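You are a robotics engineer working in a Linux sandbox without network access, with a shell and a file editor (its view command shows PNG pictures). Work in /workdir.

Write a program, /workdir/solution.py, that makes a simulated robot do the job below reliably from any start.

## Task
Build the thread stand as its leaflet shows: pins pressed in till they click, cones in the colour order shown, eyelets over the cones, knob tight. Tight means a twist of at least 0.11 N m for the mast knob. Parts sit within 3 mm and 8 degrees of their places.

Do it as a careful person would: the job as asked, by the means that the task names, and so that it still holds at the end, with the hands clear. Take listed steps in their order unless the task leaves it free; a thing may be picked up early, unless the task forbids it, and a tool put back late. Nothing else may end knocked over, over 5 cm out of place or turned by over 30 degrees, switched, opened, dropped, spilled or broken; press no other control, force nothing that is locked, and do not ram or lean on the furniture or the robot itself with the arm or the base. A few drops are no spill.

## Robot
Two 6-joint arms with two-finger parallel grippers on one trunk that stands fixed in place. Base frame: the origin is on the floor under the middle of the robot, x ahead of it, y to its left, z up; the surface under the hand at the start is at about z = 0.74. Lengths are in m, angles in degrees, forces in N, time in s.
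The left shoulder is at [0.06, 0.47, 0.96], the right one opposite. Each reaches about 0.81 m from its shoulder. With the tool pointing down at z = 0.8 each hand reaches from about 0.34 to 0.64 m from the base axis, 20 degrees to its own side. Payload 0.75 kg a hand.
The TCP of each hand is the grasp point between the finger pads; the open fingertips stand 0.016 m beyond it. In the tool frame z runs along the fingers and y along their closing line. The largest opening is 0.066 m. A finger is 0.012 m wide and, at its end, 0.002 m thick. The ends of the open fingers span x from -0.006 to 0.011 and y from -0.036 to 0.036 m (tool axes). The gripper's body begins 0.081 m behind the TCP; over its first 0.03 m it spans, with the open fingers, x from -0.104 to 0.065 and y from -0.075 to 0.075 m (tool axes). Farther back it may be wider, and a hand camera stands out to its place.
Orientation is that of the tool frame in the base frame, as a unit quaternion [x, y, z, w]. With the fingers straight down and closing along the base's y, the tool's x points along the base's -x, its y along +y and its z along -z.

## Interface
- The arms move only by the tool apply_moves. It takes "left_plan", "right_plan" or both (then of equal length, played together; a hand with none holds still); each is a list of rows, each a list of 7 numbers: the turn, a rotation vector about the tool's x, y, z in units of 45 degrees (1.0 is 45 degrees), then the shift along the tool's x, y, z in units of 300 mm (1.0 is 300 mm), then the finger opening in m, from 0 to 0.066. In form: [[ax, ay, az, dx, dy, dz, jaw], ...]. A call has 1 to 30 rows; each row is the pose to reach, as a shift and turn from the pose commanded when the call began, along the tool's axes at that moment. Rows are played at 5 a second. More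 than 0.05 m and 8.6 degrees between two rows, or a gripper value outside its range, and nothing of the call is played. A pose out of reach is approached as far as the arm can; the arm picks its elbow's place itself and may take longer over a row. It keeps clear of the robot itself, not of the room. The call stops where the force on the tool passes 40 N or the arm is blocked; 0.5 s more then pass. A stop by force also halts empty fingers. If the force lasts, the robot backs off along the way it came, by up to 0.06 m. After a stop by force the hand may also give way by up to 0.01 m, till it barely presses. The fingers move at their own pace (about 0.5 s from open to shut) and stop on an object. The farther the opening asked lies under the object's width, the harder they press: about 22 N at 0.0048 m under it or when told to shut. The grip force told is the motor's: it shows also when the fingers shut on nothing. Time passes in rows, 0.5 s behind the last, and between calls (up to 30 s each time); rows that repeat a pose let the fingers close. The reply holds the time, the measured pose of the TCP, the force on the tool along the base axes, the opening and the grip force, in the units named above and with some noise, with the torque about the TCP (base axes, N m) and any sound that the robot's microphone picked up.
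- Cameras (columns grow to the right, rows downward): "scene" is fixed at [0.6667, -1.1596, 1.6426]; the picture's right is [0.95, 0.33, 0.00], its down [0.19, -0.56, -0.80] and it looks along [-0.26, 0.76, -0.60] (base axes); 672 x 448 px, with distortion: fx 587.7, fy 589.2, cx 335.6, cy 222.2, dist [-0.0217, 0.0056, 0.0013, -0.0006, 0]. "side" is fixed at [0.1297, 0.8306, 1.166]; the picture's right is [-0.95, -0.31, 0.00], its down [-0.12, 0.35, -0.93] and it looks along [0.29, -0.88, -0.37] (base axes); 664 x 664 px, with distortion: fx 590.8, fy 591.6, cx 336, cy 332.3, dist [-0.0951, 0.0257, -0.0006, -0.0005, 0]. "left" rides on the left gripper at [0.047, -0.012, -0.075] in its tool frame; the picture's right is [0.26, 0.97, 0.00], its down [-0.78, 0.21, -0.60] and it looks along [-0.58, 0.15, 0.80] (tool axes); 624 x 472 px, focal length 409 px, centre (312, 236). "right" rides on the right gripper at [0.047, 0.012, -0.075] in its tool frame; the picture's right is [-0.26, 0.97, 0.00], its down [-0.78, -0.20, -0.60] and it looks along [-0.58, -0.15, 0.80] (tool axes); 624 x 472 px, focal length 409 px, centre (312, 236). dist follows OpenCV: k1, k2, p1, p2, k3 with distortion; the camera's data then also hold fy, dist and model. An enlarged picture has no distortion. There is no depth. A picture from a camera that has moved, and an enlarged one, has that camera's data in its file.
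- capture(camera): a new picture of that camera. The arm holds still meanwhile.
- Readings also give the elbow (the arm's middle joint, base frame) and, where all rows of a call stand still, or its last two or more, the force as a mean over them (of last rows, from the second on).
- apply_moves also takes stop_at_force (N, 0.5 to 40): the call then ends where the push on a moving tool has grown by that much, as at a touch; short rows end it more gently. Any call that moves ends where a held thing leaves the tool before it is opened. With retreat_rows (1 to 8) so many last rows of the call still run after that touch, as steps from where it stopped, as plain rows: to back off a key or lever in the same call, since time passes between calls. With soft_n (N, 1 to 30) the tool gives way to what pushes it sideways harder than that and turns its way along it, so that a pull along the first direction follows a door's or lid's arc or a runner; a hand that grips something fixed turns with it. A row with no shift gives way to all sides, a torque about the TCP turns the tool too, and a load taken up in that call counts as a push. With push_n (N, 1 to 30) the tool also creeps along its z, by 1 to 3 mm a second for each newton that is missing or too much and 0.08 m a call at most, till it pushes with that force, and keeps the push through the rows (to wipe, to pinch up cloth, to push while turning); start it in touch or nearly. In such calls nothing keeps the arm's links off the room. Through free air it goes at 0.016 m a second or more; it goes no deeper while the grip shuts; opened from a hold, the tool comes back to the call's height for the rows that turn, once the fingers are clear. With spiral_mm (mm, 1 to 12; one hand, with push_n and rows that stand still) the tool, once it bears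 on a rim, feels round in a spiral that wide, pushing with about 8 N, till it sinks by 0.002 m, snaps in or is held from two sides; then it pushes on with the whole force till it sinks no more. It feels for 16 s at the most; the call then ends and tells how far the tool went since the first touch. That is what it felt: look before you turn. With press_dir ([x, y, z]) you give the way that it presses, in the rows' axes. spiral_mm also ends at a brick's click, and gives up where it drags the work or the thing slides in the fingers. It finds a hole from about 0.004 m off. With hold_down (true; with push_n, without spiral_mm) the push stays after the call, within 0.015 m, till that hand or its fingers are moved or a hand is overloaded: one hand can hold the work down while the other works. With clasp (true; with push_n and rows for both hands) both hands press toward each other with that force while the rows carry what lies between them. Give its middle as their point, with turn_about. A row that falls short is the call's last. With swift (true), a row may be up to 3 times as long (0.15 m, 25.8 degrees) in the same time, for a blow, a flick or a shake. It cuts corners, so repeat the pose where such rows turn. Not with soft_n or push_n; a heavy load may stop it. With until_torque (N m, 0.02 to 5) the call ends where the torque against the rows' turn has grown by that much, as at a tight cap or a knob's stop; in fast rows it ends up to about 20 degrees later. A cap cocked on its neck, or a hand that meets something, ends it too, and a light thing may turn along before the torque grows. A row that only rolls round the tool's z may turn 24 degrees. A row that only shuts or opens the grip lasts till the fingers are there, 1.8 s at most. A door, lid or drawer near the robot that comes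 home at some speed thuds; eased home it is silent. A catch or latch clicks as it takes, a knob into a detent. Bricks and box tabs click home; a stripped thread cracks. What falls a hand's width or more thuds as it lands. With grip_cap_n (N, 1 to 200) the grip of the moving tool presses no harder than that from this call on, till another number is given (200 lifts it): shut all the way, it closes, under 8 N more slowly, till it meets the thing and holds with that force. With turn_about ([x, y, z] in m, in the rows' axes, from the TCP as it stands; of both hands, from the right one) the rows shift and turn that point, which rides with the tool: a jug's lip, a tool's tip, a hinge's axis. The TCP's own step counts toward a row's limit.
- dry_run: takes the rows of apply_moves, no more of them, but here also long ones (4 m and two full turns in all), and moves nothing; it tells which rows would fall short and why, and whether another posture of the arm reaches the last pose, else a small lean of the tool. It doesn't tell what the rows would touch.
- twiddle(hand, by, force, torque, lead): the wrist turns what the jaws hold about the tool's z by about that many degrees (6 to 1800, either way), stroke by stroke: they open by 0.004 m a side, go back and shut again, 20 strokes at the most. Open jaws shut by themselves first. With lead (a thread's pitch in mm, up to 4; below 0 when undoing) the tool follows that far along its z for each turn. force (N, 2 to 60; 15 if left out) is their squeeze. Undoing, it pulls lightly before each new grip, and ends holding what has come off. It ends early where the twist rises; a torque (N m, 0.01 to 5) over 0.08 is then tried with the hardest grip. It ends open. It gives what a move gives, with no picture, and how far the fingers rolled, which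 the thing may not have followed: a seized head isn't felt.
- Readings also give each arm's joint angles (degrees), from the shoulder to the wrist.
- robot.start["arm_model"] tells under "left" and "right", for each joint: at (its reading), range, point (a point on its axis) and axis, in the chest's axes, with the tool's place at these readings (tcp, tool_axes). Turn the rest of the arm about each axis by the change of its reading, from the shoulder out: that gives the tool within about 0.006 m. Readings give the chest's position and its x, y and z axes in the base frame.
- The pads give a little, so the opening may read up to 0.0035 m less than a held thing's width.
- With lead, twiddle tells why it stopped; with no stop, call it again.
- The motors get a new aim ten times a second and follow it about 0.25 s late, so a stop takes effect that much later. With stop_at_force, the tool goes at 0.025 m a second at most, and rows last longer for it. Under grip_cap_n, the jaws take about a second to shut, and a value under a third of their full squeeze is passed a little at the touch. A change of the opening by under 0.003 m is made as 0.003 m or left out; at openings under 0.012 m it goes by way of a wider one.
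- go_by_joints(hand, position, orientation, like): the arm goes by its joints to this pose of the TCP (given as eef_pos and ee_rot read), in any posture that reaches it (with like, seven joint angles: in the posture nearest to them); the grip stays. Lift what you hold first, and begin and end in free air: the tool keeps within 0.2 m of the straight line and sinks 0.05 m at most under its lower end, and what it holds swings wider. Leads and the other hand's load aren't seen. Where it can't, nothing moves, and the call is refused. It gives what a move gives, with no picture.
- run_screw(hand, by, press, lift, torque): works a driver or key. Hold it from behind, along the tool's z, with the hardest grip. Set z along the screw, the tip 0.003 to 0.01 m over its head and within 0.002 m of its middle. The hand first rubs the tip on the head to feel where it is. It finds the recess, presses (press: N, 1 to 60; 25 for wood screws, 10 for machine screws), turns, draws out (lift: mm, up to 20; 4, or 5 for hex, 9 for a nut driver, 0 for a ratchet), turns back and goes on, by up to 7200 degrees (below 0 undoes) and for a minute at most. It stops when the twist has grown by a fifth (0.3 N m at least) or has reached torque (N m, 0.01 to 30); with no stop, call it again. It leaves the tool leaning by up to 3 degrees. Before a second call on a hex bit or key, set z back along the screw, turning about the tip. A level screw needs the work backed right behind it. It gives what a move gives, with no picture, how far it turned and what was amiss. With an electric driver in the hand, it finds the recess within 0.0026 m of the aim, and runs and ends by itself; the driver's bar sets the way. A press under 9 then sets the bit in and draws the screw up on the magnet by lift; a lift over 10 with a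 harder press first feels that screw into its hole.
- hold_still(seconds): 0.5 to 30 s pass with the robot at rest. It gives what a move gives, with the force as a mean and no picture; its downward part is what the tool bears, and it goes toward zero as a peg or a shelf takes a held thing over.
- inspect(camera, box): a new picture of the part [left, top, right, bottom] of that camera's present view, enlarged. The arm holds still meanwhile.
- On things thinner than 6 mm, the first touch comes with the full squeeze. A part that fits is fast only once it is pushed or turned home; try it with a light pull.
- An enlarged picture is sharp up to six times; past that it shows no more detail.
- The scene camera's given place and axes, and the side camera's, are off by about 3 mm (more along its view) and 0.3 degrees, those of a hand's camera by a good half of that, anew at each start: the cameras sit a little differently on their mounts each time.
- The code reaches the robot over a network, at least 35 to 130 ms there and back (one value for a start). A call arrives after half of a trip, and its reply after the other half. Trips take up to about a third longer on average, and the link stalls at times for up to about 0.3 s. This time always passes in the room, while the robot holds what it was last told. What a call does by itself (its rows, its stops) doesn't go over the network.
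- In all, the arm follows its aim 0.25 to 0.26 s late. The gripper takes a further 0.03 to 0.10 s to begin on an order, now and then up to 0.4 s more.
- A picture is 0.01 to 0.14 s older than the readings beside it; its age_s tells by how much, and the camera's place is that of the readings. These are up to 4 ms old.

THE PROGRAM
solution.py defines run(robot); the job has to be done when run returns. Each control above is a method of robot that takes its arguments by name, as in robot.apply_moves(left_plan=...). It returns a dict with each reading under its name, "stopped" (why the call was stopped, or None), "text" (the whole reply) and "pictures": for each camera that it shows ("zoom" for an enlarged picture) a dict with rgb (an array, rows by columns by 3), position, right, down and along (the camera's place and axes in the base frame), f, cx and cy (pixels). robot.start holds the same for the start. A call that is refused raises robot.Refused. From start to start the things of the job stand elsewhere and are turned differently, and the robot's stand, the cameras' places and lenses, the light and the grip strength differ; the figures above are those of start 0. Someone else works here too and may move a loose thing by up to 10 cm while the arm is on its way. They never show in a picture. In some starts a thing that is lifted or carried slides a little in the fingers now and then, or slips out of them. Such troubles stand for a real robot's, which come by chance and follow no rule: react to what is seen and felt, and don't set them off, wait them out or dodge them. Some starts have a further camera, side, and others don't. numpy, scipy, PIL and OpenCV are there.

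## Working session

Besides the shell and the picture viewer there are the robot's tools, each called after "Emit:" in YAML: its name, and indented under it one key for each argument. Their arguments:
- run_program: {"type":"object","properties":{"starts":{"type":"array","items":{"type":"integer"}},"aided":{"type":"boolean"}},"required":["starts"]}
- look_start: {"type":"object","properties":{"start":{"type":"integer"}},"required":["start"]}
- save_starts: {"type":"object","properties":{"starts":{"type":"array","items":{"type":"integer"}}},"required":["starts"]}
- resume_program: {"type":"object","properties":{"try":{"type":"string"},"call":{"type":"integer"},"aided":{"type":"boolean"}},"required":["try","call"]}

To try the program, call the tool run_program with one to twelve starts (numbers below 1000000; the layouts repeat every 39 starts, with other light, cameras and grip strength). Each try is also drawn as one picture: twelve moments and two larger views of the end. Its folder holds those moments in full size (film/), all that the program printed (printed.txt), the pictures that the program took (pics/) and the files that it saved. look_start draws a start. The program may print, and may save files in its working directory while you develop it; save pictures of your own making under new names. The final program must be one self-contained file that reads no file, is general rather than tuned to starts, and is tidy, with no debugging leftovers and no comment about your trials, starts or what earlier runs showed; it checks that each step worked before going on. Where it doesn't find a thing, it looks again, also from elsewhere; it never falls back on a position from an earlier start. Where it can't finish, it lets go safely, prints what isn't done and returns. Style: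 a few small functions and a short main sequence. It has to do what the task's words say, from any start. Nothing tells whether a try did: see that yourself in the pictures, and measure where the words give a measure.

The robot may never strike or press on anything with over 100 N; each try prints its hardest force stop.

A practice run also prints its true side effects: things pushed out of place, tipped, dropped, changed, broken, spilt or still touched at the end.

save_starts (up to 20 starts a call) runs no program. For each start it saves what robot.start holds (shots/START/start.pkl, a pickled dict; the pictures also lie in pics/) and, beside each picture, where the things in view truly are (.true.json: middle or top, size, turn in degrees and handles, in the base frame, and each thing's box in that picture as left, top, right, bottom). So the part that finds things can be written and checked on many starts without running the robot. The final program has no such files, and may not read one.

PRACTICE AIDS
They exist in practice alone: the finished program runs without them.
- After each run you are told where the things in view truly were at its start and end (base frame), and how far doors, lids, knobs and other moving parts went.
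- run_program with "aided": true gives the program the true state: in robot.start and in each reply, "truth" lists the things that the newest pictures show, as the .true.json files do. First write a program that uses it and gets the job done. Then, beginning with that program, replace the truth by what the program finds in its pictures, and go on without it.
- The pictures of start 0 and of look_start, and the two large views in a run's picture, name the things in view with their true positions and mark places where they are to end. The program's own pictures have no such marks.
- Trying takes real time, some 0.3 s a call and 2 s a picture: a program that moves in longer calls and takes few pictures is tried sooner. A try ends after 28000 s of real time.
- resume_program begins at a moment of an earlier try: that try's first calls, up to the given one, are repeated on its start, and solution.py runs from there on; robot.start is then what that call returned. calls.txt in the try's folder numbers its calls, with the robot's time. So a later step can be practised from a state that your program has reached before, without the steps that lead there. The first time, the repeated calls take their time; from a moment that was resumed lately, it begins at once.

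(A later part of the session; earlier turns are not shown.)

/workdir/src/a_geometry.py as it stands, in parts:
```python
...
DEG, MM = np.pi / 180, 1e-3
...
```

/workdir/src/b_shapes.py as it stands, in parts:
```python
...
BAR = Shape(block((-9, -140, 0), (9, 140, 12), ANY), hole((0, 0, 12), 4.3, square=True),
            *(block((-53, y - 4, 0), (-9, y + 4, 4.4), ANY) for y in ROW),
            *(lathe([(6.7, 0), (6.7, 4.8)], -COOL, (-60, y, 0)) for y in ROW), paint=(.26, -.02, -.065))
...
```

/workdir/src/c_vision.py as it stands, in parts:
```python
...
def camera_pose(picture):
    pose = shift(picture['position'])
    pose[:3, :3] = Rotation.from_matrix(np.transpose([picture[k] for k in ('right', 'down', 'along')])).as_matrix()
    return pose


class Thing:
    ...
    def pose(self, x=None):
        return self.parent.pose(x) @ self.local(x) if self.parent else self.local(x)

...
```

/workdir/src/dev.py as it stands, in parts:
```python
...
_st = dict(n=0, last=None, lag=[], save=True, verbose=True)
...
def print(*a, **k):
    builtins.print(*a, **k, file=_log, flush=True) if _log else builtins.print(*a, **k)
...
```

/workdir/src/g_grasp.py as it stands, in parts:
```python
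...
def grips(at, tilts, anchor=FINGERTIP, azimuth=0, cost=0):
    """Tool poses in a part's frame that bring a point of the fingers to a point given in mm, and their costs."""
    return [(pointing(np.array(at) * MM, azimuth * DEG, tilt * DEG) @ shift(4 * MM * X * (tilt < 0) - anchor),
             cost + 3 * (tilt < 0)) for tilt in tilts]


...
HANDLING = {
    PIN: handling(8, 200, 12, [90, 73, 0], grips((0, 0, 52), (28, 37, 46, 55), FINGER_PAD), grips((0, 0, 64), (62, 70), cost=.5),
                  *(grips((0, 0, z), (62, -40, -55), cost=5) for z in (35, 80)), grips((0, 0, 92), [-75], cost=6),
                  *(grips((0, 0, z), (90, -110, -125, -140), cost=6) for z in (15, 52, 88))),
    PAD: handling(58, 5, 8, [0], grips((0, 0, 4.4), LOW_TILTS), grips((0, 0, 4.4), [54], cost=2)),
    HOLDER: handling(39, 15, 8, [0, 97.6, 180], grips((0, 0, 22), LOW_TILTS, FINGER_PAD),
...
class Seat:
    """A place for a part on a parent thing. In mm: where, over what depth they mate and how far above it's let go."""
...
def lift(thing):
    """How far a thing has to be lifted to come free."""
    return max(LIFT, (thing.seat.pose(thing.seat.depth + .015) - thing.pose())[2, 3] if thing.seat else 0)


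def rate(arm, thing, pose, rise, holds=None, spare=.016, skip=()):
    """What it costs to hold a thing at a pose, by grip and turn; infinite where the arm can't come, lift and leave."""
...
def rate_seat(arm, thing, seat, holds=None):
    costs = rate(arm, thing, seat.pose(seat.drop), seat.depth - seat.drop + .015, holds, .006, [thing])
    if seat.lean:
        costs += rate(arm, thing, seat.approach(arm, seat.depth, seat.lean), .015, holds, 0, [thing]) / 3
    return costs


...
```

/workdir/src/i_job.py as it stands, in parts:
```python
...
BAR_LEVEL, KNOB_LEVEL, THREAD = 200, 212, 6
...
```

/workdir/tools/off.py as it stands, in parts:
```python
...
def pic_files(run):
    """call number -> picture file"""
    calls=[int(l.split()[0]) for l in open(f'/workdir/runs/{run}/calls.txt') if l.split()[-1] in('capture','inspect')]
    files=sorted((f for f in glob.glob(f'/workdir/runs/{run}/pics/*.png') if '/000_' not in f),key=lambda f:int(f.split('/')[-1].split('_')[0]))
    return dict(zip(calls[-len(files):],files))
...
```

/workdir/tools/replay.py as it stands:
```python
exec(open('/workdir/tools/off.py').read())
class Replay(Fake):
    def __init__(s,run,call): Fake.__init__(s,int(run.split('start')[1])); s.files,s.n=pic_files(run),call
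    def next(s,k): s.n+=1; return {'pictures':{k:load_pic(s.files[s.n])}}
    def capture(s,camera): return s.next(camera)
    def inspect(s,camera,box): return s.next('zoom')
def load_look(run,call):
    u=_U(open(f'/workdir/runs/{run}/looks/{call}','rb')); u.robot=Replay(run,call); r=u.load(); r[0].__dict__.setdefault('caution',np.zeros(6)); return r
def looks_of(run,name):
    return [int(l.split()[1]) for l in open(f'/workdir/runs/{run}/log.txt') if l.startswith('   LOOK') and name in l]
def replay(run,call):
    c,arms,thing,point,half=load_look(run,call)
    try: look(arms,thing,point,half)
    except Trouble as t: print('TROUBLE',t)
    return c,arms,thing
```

View /workdir/view/a.png

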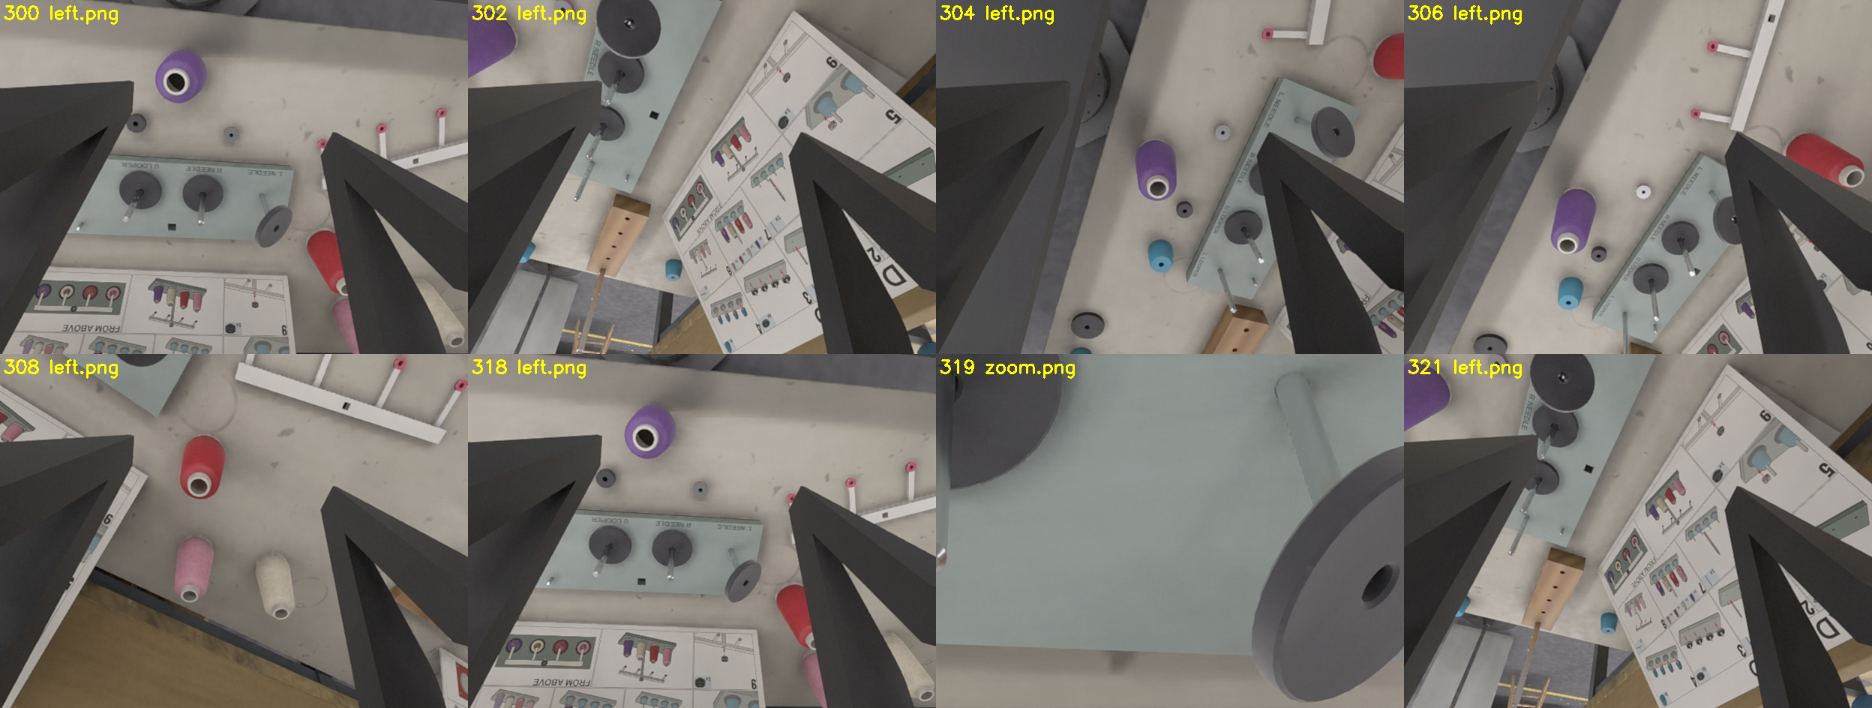

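```bash
cd /workdir && cat > /tmp/t1.py <<'EOF'
exec(open('/workdir/tools/replay.py').read())
_st.update(save=False,verbose=False,locate=False)
for run in ('056_start116','056_start106'):
  L=looks_of(run,'guide bar')
  for call in ([L[0],L[3],L[6]] if run.endswith('116') else L[:1]):
    c,arms,thing,point,half=load_look(run,call); bar=c.bar; goal=Seat(c.mast,(0,0,BAR_LEVEL),24,2,.5)
    print(run,call,'bar',(bar.point()/MM).round(),'mast',(c.mast.point((0,0,200))/MM).round(1),'base',(c.base.point()/MM).round(1),'leaflet',(c.leaflet.point()/MM).round())
    W=HANDLING[BAR]
    for arm in c.arms:
        a=rate_seat(arm,bar,goal).min(1); b=rate(arm,bar,bar.pose(),lift(bar)).min(1)
        for k in np.flatnonzero(np.isfinite(a)):
            g=W.grips[k]; print('  ',arm.side,k,'tilt',round(np.arccos(-g[2,2])/DEG),'y',round(g[1,3]/MM),'seat',a[k].round(2),'pick',b[k].round(2),'grip',W.costs[k].round(2))
EOF
OMP_NUM_THREADS=1 python /tmp/t1.py; for n in 127 132; do echo == $n; awk '/^STEP 14/{p=1} /^STEP 15/{p=0} p' runs/056_start$n/log.txt | grep "PLAN\|where\|lower\|Trying\|gripped\|ease" | cut -c1-175 | head -50; done
```

```text
056_start116 857 bar [415. 350. 740.] mast [609.7  79.1 943.8] base [549.7  80.1 739.7] leaflet [693.  71. 745.]
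   left 97 tilt 54 y 104 seat 1.49 pick inf grip 5.46
056_start116 875 bar [408.  -1. 740.] mast [609.7  79.2 943.8] base [549.7  80.1 739.8] leaflet [693.  72. 745.]
   left 97 tilt 54 y 104 seat 1.5 pick 1.12 grip 5.46
056_start116 893 bar [408.  -5. 740.] mast [609.7  79.8 943.8] base [549.8  80.4 739.8] leaflet [693.  72. 745.]
   left 97 tilt 54 y 104 seat 1.29 pick 1.11 grip 5.46
056_start106 946 bar [430. 379. 740.] mast [597.5  85.5 944.2] base [537.8  85.3 740. ] leaflet [694.  49. 745.]
   left 13 tilt 54 y 9 seat 2.03 pick inf grip 1.0
   left 41 tilt 54 y 33 seat 0.96 pick inf grip 1.28
   left 66 tilt 41 y 72 seat 1.59 pick 0.4 grip 2.15
   left 67 tilt 48 y 73 seat 0.69 pick 0.53 grip 2.15
   left 69 tilt 54 y 75 seat 0.57 pick inf grip 3.15
   left 94 tilt 41 y 101 seat 0.72 pick 0.39 grip 4.46
   left 95 tilt 48 y 102 seat 0.5 pick inf grip 4.46
   left 97 tilt 54 y 104 seat 0.5 pick inf grip 5.46
== 127
PLAN mast at [ 577. -441.  744.] right cost 1.3 tilt 46 off 0 goal [60.  0.  4.]
905.6 r lower 0.4 p [ 577.2 -442.1  889.6] err [ 1.  -0.1  0.4] [ 0.1 -0.2  0.2] F [ 1.  -1.2  0.6] M [-0.01, 0.08, 0.03] gap 0.0274 0.1  
906.6 r gripped p [ 577.  -441.9  888.6]  F [ 2.68 -1.85  3.7 ] M [-0.18, 0.05, 0.08] gap 0.011 32.6  
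907.8 r ease 35.8 p [ 578.9 -442.2  897.8] err [  1.9  -0.3 -35.8] [0.1 0.3 0. ] F [-1.   1.  -3.4] M [0.01, -0.13, -0.01] gap 0.011 33.1  
909.0 r ease 29.6 p [ 577.7 -441.9  903.9] err [  0.6   0.  -29.6] [0.2 0.3 0.2] F [10.6 -2.8 -2.6] M [-0.01, -0.11, 0.02] gap 0.011 32.9  
910.2 r ease 26.4 p [ 576.4 -442.   907.2] err [ -0.7  -0.1 -26.4] [0.1 0.7 0. ] F [ 0.3  0.3 -4.5] M [-0.03, -0.18, -0.07] gap 0.011 33.0  
911.4 r ease 19.3 p [ 577.7 -442.   914.3] err [  0.6  -0.1 -19.3] [0.2 0.6 0. ] F [-0.5  0.1 -5.4] M [-0.08, -0.1, -0.02] gap 0.011 33.8  
912.6 r ease 13.3 p [ 576.3 -441.5  920.3] err [ -0.7   0.4 -13.3] [0.2 0.7 0. ] F [ 5.9 -1.4 -2.7] M [0.0, -0.08, -0.05] gap 0.011 33.2  
913.8 r ease 5.8 p [ 578.4 -442.3  927.8] err [ 1.4 -0.4 -5.8] [0.  0.4 0. ] F [ 0.3  1.4 -3.8] M [-0.01, -0.09, -0.07] gap 0.011 32.7  
914.7 r ease 2.4 p [ 577.  -441.4  931.2] err [-0.   0.4 -2.4] [0.2 0.2 0.1] F [ 9.9 -2.9 -1.1] M [-0.01, 0.09, 0.06] gap 0.011 32.8  
   where mast [-5.2  4.1 34.6] lean [-7.7  8.2] yaw -0.3 sd [0.18 0.59 0.33] own [-0.5  0.8 -2.4  0.9  0.5  0.8]
   where mast [-5.1  4.7 34.8] lean [-7.8  8.1] yaw -0.2 sd [0.13 0.25 0.18] own [-0.3  0.8 -2.2  0.8  0.5  0.8]
   where mast [ 0.1  0.3 11.5] lean [-0.9  0.6] yaw -1.9 sd [0.33 0.52 1.05] own [-0.7  0.3 -4.5  2.5 -0.5  2.3]
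   where mast [ 0.3 -0.1 11.4] lean [-0.9  0.5] yaw -2.0 sd [0.2  0.22 1.03] own [-0.5  0.2 -4.2  2.5 -0.4  2.3]
964.5 r lower 8.9 p [547.  -16.3 896.1] err [1.6 0.3 8.9] [ 0.  -0.4 -0.1] F [4.3 5.1 1.2] M [-0.25, 0.04, -0.25] gap 0.0113 32.9  
965.7 r lower 8.3 p [547.5 -15.4 895.5] err [2.2 1.2 8.3] [ 0.  -0.7  0.2] F [-0.7 -0.5  8.1] M [-0.34, 0.24, -0.17] gap 0.0113 32.7  
966.9 r lower 6.5 p [547.6 -15.2 893.7] err [2.2 1.5 6.5] [ 0.2 -0.9  0.5] F [ 2.8  4.6 11.5] M [-0.36, 0.03, -0.25] gap 0.0113 32.7  
   where mast [-3.9  0.1  3.1] lean [ 0.5 -1.1] yaw -2.2 sd [1.23 0.18 2.31] own [-0.   0.4 -5.   2.9 -1.3  5.3]
   where mast [-0.1 -0.1  1.5] lean [-0.9 -1. ] yaw -1.9 sd [0.17 0.15 1.55] own [ 0.7  0.4 -3.2  2.8 -2.7  5. ]
   where mast [ 1.4 -0.4 26.9] lean [-0.4  0.5] yaw 2.0 sd [0.15 0.42 0.34] own [ 0.9  0.3 -3.3  1.9 -2.8  2.8]
   where mast [ 1.3 -1.3 26.3] lean [-0.4  0.7] yaw 2.0 sd [0.15 0.16 0.18] own [ 1.1  0.3 -3.3  1.9 -2.8  2.8]
1006.4 r lower 15.9 p [549.4 -15.3 905. ] err [ 3.7  1.5 15.9] [ 0.5 -1.5  0.5] F [ 1.   1.3 12.7] M [-0.58, 0.04, -0.05] gap 0.0113 33.2  
1007.7 r lower 15.8 p [549.3 -16.1 904.8] err [ 3.6  0.7 15.8] [ 0.5 -1.4  0.3] F [ 1.4 -0.3 14. ] M [-0.41, 0.08, 0.05] gap 0.0113 32.7  
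1009.2 r lower 15.5 p [549.3 -15.8 904.6] err [ 3.6  0.9 15.5] [ 0.5 -1.5  0.5] F [ 0.7 -1.  15.4] M [-0.24, -0.21, 0.06] gap 0.0113 33.0  
   where mast [-7.6 -3.7 18.7] lean [4.7 1.7] yaw 0.5 sd [1.17 0.19 0.33] own [ 0.3 -0.3 -4.7  3.2  3.5  1.5]
   where mast [-6.4 -3.8 18.4] lean [4.5 1.7] yaw 0.4 sd [0.16 0.14 0.14] own [-0.  -0.4 -4.1  3.2  3.3  1.4]
   where mast [-5.3  1.1 18.6] lean [ 2.9 -0.7] yaw -0.2 sd [0.15 0.44 0.28] own [ 0.4 -0.1 -4.2  2.7  5.8  2.1]
   where mast [-5.3  0.4 18.2] lean [ 2.9 -0.6] yaw -0.2 sd [0.15 0.18 0.15] own [ 0.6 -0.1 -4.2  2.7  5.7  2. ]
1047.6 r lower 14.7 p [549.  -16.4 902.2] err [ 4.7  0.5 14.7] [ 0.8 -1.   0.1] F [ 2.6  1.  18.5] M [-0.22, 0.04, 0.02] gap 0.0113 33.3  
1049.0 r lower 14.5 p [548.8 -16.5 902. ] err [ 4.6  0.4 14.5] [ 0.9 -1.1  0. ] F [ 5.8  4.2 18.3] M [-0.22, -0.12, -0.01] gap 0.0113 33.2  
1050.3 r lower 14.3 p [548.6 -16.9 901.8] err [ 4.4  0.  14.3] [ 0.6 -1.   0.2] F [-1.1 -5.  19.1] M [0.04, -0.24, 0.06] gap 0.011 33.3  
   where mast [-10.9   0.   18.6] lean [ 6.9 -0.2] yaw 0.2 sd [1.05 0.2  0.28] own [-0.9  0.2 -5.   2.7 13.6  1.9]
   where mast [-9.5 -0.2 18.4] lean [ 5.7 -0.1] yaw 0.3 sd [0.16 0.14 0.14] own [-0.8  0.3 -5.9  2.7 12.5  1.7]
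   where mast [-9.3  0.4 18.6] lean [2.6 0.2] yaw 0.6 sd [0.16 0.44 0.27] own [-0.4  0.3 -5.2  2.3 14.3  1. ]
   where mast [-9.4 -0.1 18.4] lean [2.6 0.2] yaw 0.6 sd [0.14 0.21 0.2 ] own [-0.3  0.3 -5.2  2.3 14.3  1. ]
1082.9 r lower 10.7 p [544.  -17.  896.1] err [ 1.9  0.8 10.7] [ 0.5 -0.9  0.6] F [ 4.1  4.8 19.6] M [-0.17, -0.1, -0.04] gap 0.0113 32.9  
1084.1 r lower 10.5 p [543.9 -17.  895.9] err [ 1.8  0.8 10.5] [ 0.5 -1.   0.5] F [ 1.6  0.6 18.6] M [-0.2, -0.27, 0.0] gap 0.011 33.6  
1085.3 r lower 9.5 p [543.7 -17.2 894.9] err [1.6 0.6 9.5] [ 0.6 -0.8  0.4] F [-1.  -3.4 19.7] M [-0.1, -0.13, 0.08] gap 0.0113 32.7  
1086.5 r lower 8.6 p [543.4 -16.8 894. ] err [1.3 1.  8.6] [ 0.6 -0.7  0.4] F [ 0.5 -2.  20.6] M [-0.16, -0.13, -0.03] gap 0.0113 33.1  
   where mast [-10.1   0.3  13.9] lean [ 4.4 -0.3] yaw -0.4 sd [0.44 0.45 0.86] own [-2.6  0.2 -7.   3.1 19.5  1.3]
   where mast [-9.8  0.1 13.1] lean [ 4.2 -0.2] yaw -0.3 sd [0.16 0.2  0.25] own [-2.3  0.2 -6.8  3.1 19.3  1.3]
   where mast [-9.5  0.5 14.4] lean [ 1.4 -0.2] yaw 0.4 sd [0.16 0.42 0.28] own [-4.3  0.1 -7.3  2.7 19.4  1.2]
   where mast [-9.6 -0.  14.3] lean [ 1.4 -0.2] yaw 0.4 sd [0.14 0.25 0.23] own [-4.3  0.1 -7.4  2.7 19.4  1.2]
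1105.4 r lower 8.0 p [544.2 -15.9 888.2] err [3.1 0.1 8. ] [ 0.3 -1.1  0.3] F [ 3.2  1.3 18.9] M [-0.17, -0.15, -0.1] gap 0.0115 32.4  
1106.6 r lower 7.5 p [543.8 -16.3 887.7] err [ 2.7 -0.3  7.5] [ 0.2 -1.   0.1] F [-0.8 -4.6 19. ] M [-0.07, -0.23, 0.1] gap 0.0113 33.0  
1107.6 r lower 5.0 p [542.9 -15.8 885.2] err [1.7 0.2 5. ] [ 0.  -0.5  0.4] F [ 1.7 -0.3 18.7] M [-0.09, -0.32, -0.05] gap 0.0113 33.0  
1108.6 r lower 4.7 p [543.  -16.2 885. ] err [ 1.9 -0.2  4.7] [ 0.2 -0.3 -0. ] F [-1.  -4.3 16.5] M [-0.12, -0.11, 0.14] gap 0.011 33.2  
1109.5 r lower 3.4 p [543.1 -16.1 883.7] err [ 2.  -0.   3.4] [ 0.5 -0.3 -0.2] F [ 2.3  0.7 20.2] M [-0.15, -0.1, -0.02] gap 0.0115 32.8  
1110.5 r lower -0.7 p [540.2 -15.7 879.6] err [-0.9  0.4 -0.7] [-0.3 -0.1  0.3] F [ 3.4  4.5 19.1] M [-0.09, -0.13, -0.05] gap 0.0113 33.1  
   where mast [-10.7   0.5   3.7] lean [ 3.9 -0.2] yaw -0.2 sd [0.29 0.41 1.01] own [-6.8  0.  -8.2  2.8 23.4  1.9]
== 132
PLAN mast at [ 537. -384.  744.] right cost 1.3 tilt 55 off 0 goal [60.  0.  4.]
983.4 r lower 0.5 p [ 537.1 -386.3  889.4] err [0.5 0.2 0.5] [ 0.1 -0.1  0.1] F [ 1.2 -0.6  1.7] M [-0.05, 0.1, 0.04] gap 0.0271 0.0  
984.4 r gripped p [ 537.5 -386.2  889. ]  F [ 2.22 -1.39  3.1 ] M [-0.15, 0.06, 0.07] gap 0.0113 30.6  
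985.6 r ease 36.9 p [ 537.8 -386.6  897.1] err [  0.3  -0.4 -36.9] [-0.2  0.6  0. ] F [-0.6 -0.4 -5.3] M [0.02, -0.13, -0.03] gap 0.0113 30.1  
986.8 r ease 29.5 p [ 537.5 -386.3  904.5] err [ -0.   -0.1 -29.5] [-0.1  0.4 -0.2] F [ 7.2 -0.8 -2.5] M [-0.09, -0.1, 0.02] gap 0.0113 29.7  
988.0 r ease 21.4 p [ 537.5 -386.5  912.7] err [ -0.   -0.3 -21.4] [-0.1  0.5 -0. ] F [-1.3  0.  -4.5] M [0.02, -0.12, -0.03] gap 0.0113 30.3  
989.2 r ease 12.8 p [ 538.3 -386.5  921.3] err [  0.8  -0.3 -12.8] [-0.1  0.5 -0.1] F [-1.6 -0.2 -3.7] M [0.01, -0.09, -0.03] gap 0.0113 30.3  
990.4 r ease 4.5 p [ 536.7 -386.2  929.6] err [-0.7  0.  -4.5] [-0.   0.5  0. ] F [ 1.   0.5 -3.4] M [0.05, -0.08, -0.03] gap 0.0113 30.1  
991.5 r ease -0.6 p [ 538.2 -386.2  934.6] err [0.8 0.  0.6] [-0.   0.1 -0.2] F [ 4.4 -0.7 -3.1] M [-0.06, 0.04, 0.11] gap 0.0113 30.3  
   where mast [-6.   7.7 34.4] lean [-7.3  8.4] yaw 88.3 sd [0.17 0.88 0.49] own [-6.9 -1.3  1.   0.8 -0.3  1.3]
   where mast [-6.   7.6 34.4] lean [-7.3  8.4] yaw 88.3 sd [0.17 0.88 0.49] own [-6.9 -1.3  1.1  0.8 -0.3  1.3]
1029.9 r lower 11.4 p [501.8  35.5 905.8] err [ 0.1  3.2 11.4] [ 1.3 -0.2  0.1] F [-0.4  0.   8.6] M [0.01, -0.11, -0.04] gap 0.0113 30.1  
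1031.1 r lower 11.2 p [503.6  35.8 905.7] err [ 1.8  3.5 11.2] [ 1.5 -0.2 -0.5] F [ 2.6  1.1 11.5] M [0.06, -0.12, 0.0] gap 0.0113 30.0  
1032.3 r lower 11.3 p [502.5  35.7 905.7] err [ 0.8  3.4 11.3] [ 1.4 -0.4  0. ] F [ 4.9  3.8 13.4] M [-0.09, 0.04, -0.01] gap 0.0113 30.4  
   where mast [  1.8 -15.1  24. ] lean [-0.7  6.6] yaw 89.9 sd [0.26 0.18 0.64] own [-5.8 -0.4 -2.1  1.   7.7  1.2]
   where mast [  0.7 -15.4  24.8] lean [-0.6  6.7] yaw 89.7 sd [0.15 0.16 0.37] own [-6.4 -0.3 -2.6  1.   7.8  1.3]
   where mast [-3.2  4.2 25.1] lean [-8.1  7.8] yaw 89.5 sd [0.14 0.68 0.43] own [-7.9 -0.9 -0.6  1.3  6.8  1.5]
   where mast [-3.2  3.3 24.6] lean [-8.1  7.7] yaw 89.5 sd [0.14 0.34 0.26] own [-7.  -0.8 -1.1  1.4  6.7  1.5]
1076.7 r lower 11.7 p [502.3  37.3 903.2] err [-0.6  3.8 11.7] [ 1.2 -0.7  0.2] F [-0.5  0.2 10.5] M [0.13, -0.22, -0.02] gap 0.0113 29.5  
1078.1 r lower 11.6 p [503.9  36.8 903.1] err [ 1.   3.4 11.6] [ 1.3 -0.2 -0.4] F [ 4.2  5.  11.4] M [0.08, -0.1, 0.14] gap 0.0113 29.8  
1079.5 r lower 11.6 p [503.2  36.9 903.1] err [ 0.3  3.4 11.6] [ 1.2 -0.4 -0.1] F [ 4.4  5.1 12.9] M [0.08, -0.02, 0.07] gap 0.0113 29.9  
   where mast [  5.7 -21.2  24.6] lean [-2.  10.3] yaw 90.2 sd [0.37 0.23 0.66] own [-5.8 -0.4 -1.3  1.6 18.3 -0. ]
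   where mast [  4.1 -21.9  23.9] lean [-1.9 10.3] yaw 90.4 sd [0.16 0.18 0.47] own [-6.2 -0.3 -2.   1.5 18.3 -0. ]
   where mast [-2.1 -4.  23.4] lean [-7.5 11.3] yaw 89.2 sd [0.15 0.7  0.36] own [-6.5 -0.9  1.9  1.2 20.6  0.3]
   where mast [-2.1 -4.1 23.4] lean [-7.5 11.3] yaw 89.2 sd [0.15 0.7  0.36] own [-6.5 -0.9  1.9  1.2 20.6  0.3]
1119.9 r lower 12.0 p [504.4  32.5 901.6] err [ 2.5  2.7 12. ] [ 1.6 -0.6 -0.3] F [ 6.8  4.9 10.4] M [-0.02, -0.1, -0.03] gap 0.0113 30.3  
1121.3 r lower 12.2 p [504.1  31.8 901.7] err [ 2.2  2.1 12.2] [ 1.3 -0.1 -0.2] F [-0.2 -0.3 13.1] M [0.3, -0.28, 0.08] gap 0.0113 30.2  
1122.8 r lower 12.1 p [504.2  31.7 901.6] err [ 2.3  2.  12.1] [ 1.3 -0.5 -0.1] F [ 0.3  0.4 14.2] M [0.05, -0.1, 0.03] gap 0.0113 29.8  
   where mast [  5.1 -15.   23.9] lean [-1.5  5.8] yaw 89.1 sd [0.37 0.2  0.6 ] own [-5.5 -0.2 -1.6  2.3 27.8 -0.2]
   where mast [  3.5 -15.5  23.8] lean [-1.3  5.9] yaw 89.3 sd [0.16 0.17 0.48] own [-6.6 -0.1 -2.1  2.1 27.8 -0.2]
   where mast [ 0.7 -1.6 18.5] lean [-8.6  8.7] yaw 89.8 sd [0.15 0.59 0.36] own [-2.1 -0.5 -0.4  2.1 27.5 -0.6]
   where mast [ 0.7 -1.6 18.6] lean [-8.6  8.7] yaw 89.8 sd [0.15 0.58 0.36] own [-2.1 -0.5 -0.4  2.1 27.5 -0.6]
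   where mast [-2.7 -9.2 31.5] lean [-7.4 11.7] yaw 87.8 sd [0.29 0.15 0.22] own [-1.2 -0.3 -1.5  3.  30.7  0.6]
   where mast [-2.6 -9.3 31.5] lean [-7.4 11.7] yaw 87.8 sd [0.29 0.15 0.22] own [-1.2 -0.3 -1.5  3.  30.7  0.6]
1176.4 r lower -1.3 p [503.3  31.4 890.2] err [ 1.5 -1.5 -1.3] [ 0.1  0.1 -0.1] F [-3.1 -0.8  1.9] M [0.11, -0.1, -0.14] gap 0.0113 30.3  
   where mast [0.5 8.2 6.8] lean [-0.1 -2.7] yaw 91.3 sd [0.18 1.19 1.09] own [-0.1 -0.8  2.6  1.7 28.1 -0.1]
   where mast [0.5 8.2 6.8] lean [-0.1 -2.7] yaw 91.3 sd [0.18 1.18 1.09] own [-0.1 -0.8  2.6  1.7 28.1 -0.1]
   where mast [-1.6 -5.2 26.5] lean [-7.9  8.6] yaw 86.4 sd [0.27 0.15 0.23] own [ 0.6 -0.7 -1.9  4.5 28.2  1. ]
   where mast [-2.4 -5.  26.9] lean [-7.7  8.6] yaw 86.5 sd [0.17 0.14 0.21] own [ 0.1 -0.6 -1.9  4.3 28.2  1. ]
1213.0 r lower 5.6 p [502.6  34.9 899. ] err [-1.1  1.8  5.6] [ 0.5 -0.5  0.1] F [1.6 1.8 2.5] M [0.01, 0.0, -0.06] gap 0.0113 29.9  
1214.0 r lower 5.7 p [503.   34.4 899.1] err [-0.7  1.3  5.7] [ 0.6 -0.3  0.2] F [-6.8 -2.7  6.1] M [0.13, -0.03, 0.04] gap 0.0113 29.5  
1215.0 r lower 5.4 p [504.   34.6 898.8] err [0.3 1.5 5.4] [ 0.5 -0.  -0.1] F [3.7 1.8 7.1] M [0.25, -0.13, 0.11] gap 0.0113 30.5  
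   where mast [ 0.4  2.5 19.8] lean [0.5 0.4] yaw 92.3 sd [0.17 0.54 0.44] own [-3.7 -0.5  0.9  1.7 29.1  0.7]
   where mast [-0.1 -0.1 17.8] lean [0.5 0.5] yaw 92.3 sd [0.14 0.16 0.17] own [-2.5 -0.3 -0.8  1.8 29.1  0.7]
   where mast [ 0.2 -0.2 25.3] lean [-8.7  8.4] yaw 90.0 sd [0.27 0.15 0.23] own [ 0.1 -0.3 -1.8  1.7 28.9  0.6]
   where mast [-0.1 -0.3 25.5] lean [-8.6  8.4] yaw 90.0 sd [0.15 0.15 0.17] own [-0.1 -0.2 -1.8  1.6 28.9  0.6]
   where mast [-0.4 -1.4  9.9] lean [-0.1  3. ] yaw 90.3 sd [0.14 0.87 0.79] own [ 1.7 -0.7  1.3  1.4 32.1  0.5]
   where mast [-0.4 -0.8 10.1] lean [-0.1  2.2] yaw 90.3 sd [0.14 0.19 0.63] own [ 1.5 -0.5  0.2  1.4 31.3  0.4]
1267.8 r lower -1.6 p [502.8  31.7 883.6] err [ 0.1  0.1 -1.6] [-0.3  0.1  0.3] F [-4.3 -1.2  1. ] M [-0.02, -0.08, -0.05] gap 0.0113 30.0  
   where mast [-1.9 -0.2  0.2] lean [ 0.3 -0. ] yaw 0.7 sd [0.44 0.19 0.68] own [-1.9 -0.2  0.2  0.   0.3  0.7]
```

```bash
cd /workdir; sed -n '934,943p' runs/056_start127/calls.txt; python - <<'EOF'
exec(open('/workdir/tools/replay.py').read())
f=pic_files('056_start127')
for c in (938,940,943): print(c,json.load(open(f[c][:-4]+'.json'))['position'])
import re
for name in ('knob','mast'):
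  print(name)
  for f in sorted(glob.glob('/workdir/runs/05[2456]_*/log.txt')):
    t=open(f).read()
    for blk in re.split(r'\nPLAN ',t)[1:]:
        h=blk.split('\n')[0]
        if not h.startswith(name) or ' goal ' not in h or '[-1' in h.split('goal')[1]: continue
        blk=blk.split('\nSTEP')[0]
        if 'gripped' not in blk: continue
        blk=blk.split('gripped',1)[1]; out=[]
        for l in blk.split('\n'):
            if m:=re.search(r' lower (\S+) ',l): out.append('L'+m[1])
            elif m:=re.search(r'where \S+ \[([^\]]*)\]',l): v=[float(x) for x in m[1].split()]; out.append(f'({np.hypot(*v[:2]):.1f},{v[2]:.1f})')
        if name=='knob': print(f.split('/')[-2][1:].replace('_start',':'),' '.join(out[1:])[:170])
        else: print(f.split('/')[-2][1:].replace('_start',':'),sum(o[0]=='(' for o in out),end='; ')
EOF
```

```text
934 1536.3 s apply_moves
935 1537.3 s apply_moves
936 1538.3 s apply_moves
937 1538.3 s capture
938 1538.4 s capture
939 1538.5 s inspect
940 1538.6 s inspect
941 1544.9 s apply_moves
942 1545.0 s capture
943 1545.1 s capture
938 [0.4698, -0.0624, 1.017]
940 [0.4697, -0.0624, 1.017]
943 [0.4669, -0.0623, 1.0267]
knob
54:41 L0.3 (0.2,0.6) (0.0,0.7)
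54:52 L3.1 L1.8 (0.7,3.9) L1.1 (0.1,0.6)
54:66 L0.3 (0.3,0.8) (0.3,0.7)
54:67 L1.3 (0.2,1.2) (0.3,1.1)
54:68 L0.4 (0.6,4.7) (1.0,19.7) L2.4 L0.6 (0.1,0.9) (0.6,0.7)
54:69 L1.2 (0.1,1.3) (0.6,0.6)
54:70 L6.0 L6.3 L6.1 (3.0,6.6) (8.2,14.5) L1.5 (6.2,5.2) (1.3,20.1) (1.1,19.7) L0.7 (0.3,1.2) (0.4,0.2)
54:71 L0.6 (0.5,0.9) (0.5,0.9)
54:72 L6.3 L6.2 L6.3 (2.6,6.9) (2.3,20.5) L5.8 L5.8 L5.8 L5.7 (2.5,6.9) (1.6,21.3) L6.0 L5.9 L5.9 L5.5 (3.5,6.8) (3.1,19.1) L6.1 L5.9 L5.8 (2.4,6.9) (6.1,15.2) L2.8 L3.1 L2.8 L
54:73 L3.4 L3.1 L3.2 L2.8 (0.7,4.4) (7.1,16.7) L4.1 L4.2 L4.1 L4.0 (2.6,5.6) (7.7,16.2) L4.1 L3.7 L3.5 L3.4 (1.2,4.7) (7.9,17.8) L4.0 L4.2 L4.1 L4.2 (1.4,4.9) (3.0,19.8) L-0.2 
54:74 L-2.3 (0.9,0.2) (0.4,0.7)
54:75 L0.8 (0.6,0.9) (1.1,0.8)
55:78 L2.2 L1.7 (0.5,1.9) (0.2,0.7)
55:79 L0.3 (0.9,1.0) (1.8,1.1)
55:81 (3.1,19.6) (1.6,20.8) L0.1 (0.1,0.7) (0.1,0.7)
55:82 L2.5 L1.1 (0.8,4.3) (1.6,19.0) L-2.3 (0.2,-0.8) (2.9,-0.6)
55:83 (1.3,24.4) (2.3,19.8) L-0.5 (0.5,0.5) (0.6,0.3)
55:86 L0.6 (0.3,0.8) (0.7,0.8)
55:87 L0.6 (0.4,1.0) (0.5,0.8)
55:89 L-1.1 (1.6,-0.6) (4.5,-5.6)
55:90 L4.5 L4.5 L4.6 L4.5 (2.9,6.6) (4.4,18.1) L5.8 L5.8 L5.8 L5.8 (4.3,6.9) (2.7,18.9) L-0.2 (0.8,0.9) (0.9,0.8)
55:92 L0.3 (0.5,0.8) (0.3,0.8)
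55:94 L2.2 L0.1 (0.6,0.8) (1.1,0.7)
55:97 L6.7 L6.7 L6.6 (1.3,8.3) (0.7,18.0) (1.9,22.5) L1.0 (1.4,2.6) (0.4,0.7)
56:101 L1.1 (0.7,2.2) (0.2,0.5)
56:106 L0.7 (0.2,0.9) (0.3,0.6)
56:115 L2.0 (0.4,5.2) (2.3,22.2) L0.2 (0.9,0.9) (1.2,0.7)
56:124 (0.9,19.7) L5.6 L4.8 L4.8 L3.6 (1.4,6.6) (0.3,17.9) L0.1 (0.8,0.7) (0.4,0.6)
56:127 L4.0 L3.6 L3.5 (1.1,7.3) (2.8,14.9) L17.2 L16.1 L15.8
56:127 
56:127 
56:127 
56:127 
56:132 L0.2 (0.5,0.6) (0.4,0.6)
56:134 L4.7 L4.7 L4.3 (3.1,6.5) (3.7,19.4) L1.0 (0.5,1.4) (0.2,0.4)
56:135 L5.7 L5.7 L5.5 L5.5 (2.3,7.2) (2.6,20.4) L4.8 L-0.2 (0.5,0.8) (0.2,0.7)
56:137 L6.3 L6.1 L6.0 (1.7,7.0) (1.4,19.5) L0.1 (0.7,0.7) (0.4,0.8)
mast
54:41 5; 54:52 5; 54:66 5; 54:67 5; 54:68 5; 54:69 11; 54:70 9; 54:71 13; 54:72 5; 54:73 29; 54:74 11; 54:75 5; 55:78 5; 55:79 5; 55:81 5; 55:82 9; 55:83 5; 55:86 9; 55:87 5; 55:89 9; 55:90 13; 55:92 5; 55:94 5; 55:97 5; 56:101 5; 56:106 11; 56:115 9; 56:116 5; 56:124 5; 56:127 29; 56:132 27; 56:134 5; 56:135 9; 56:137 5; 
```

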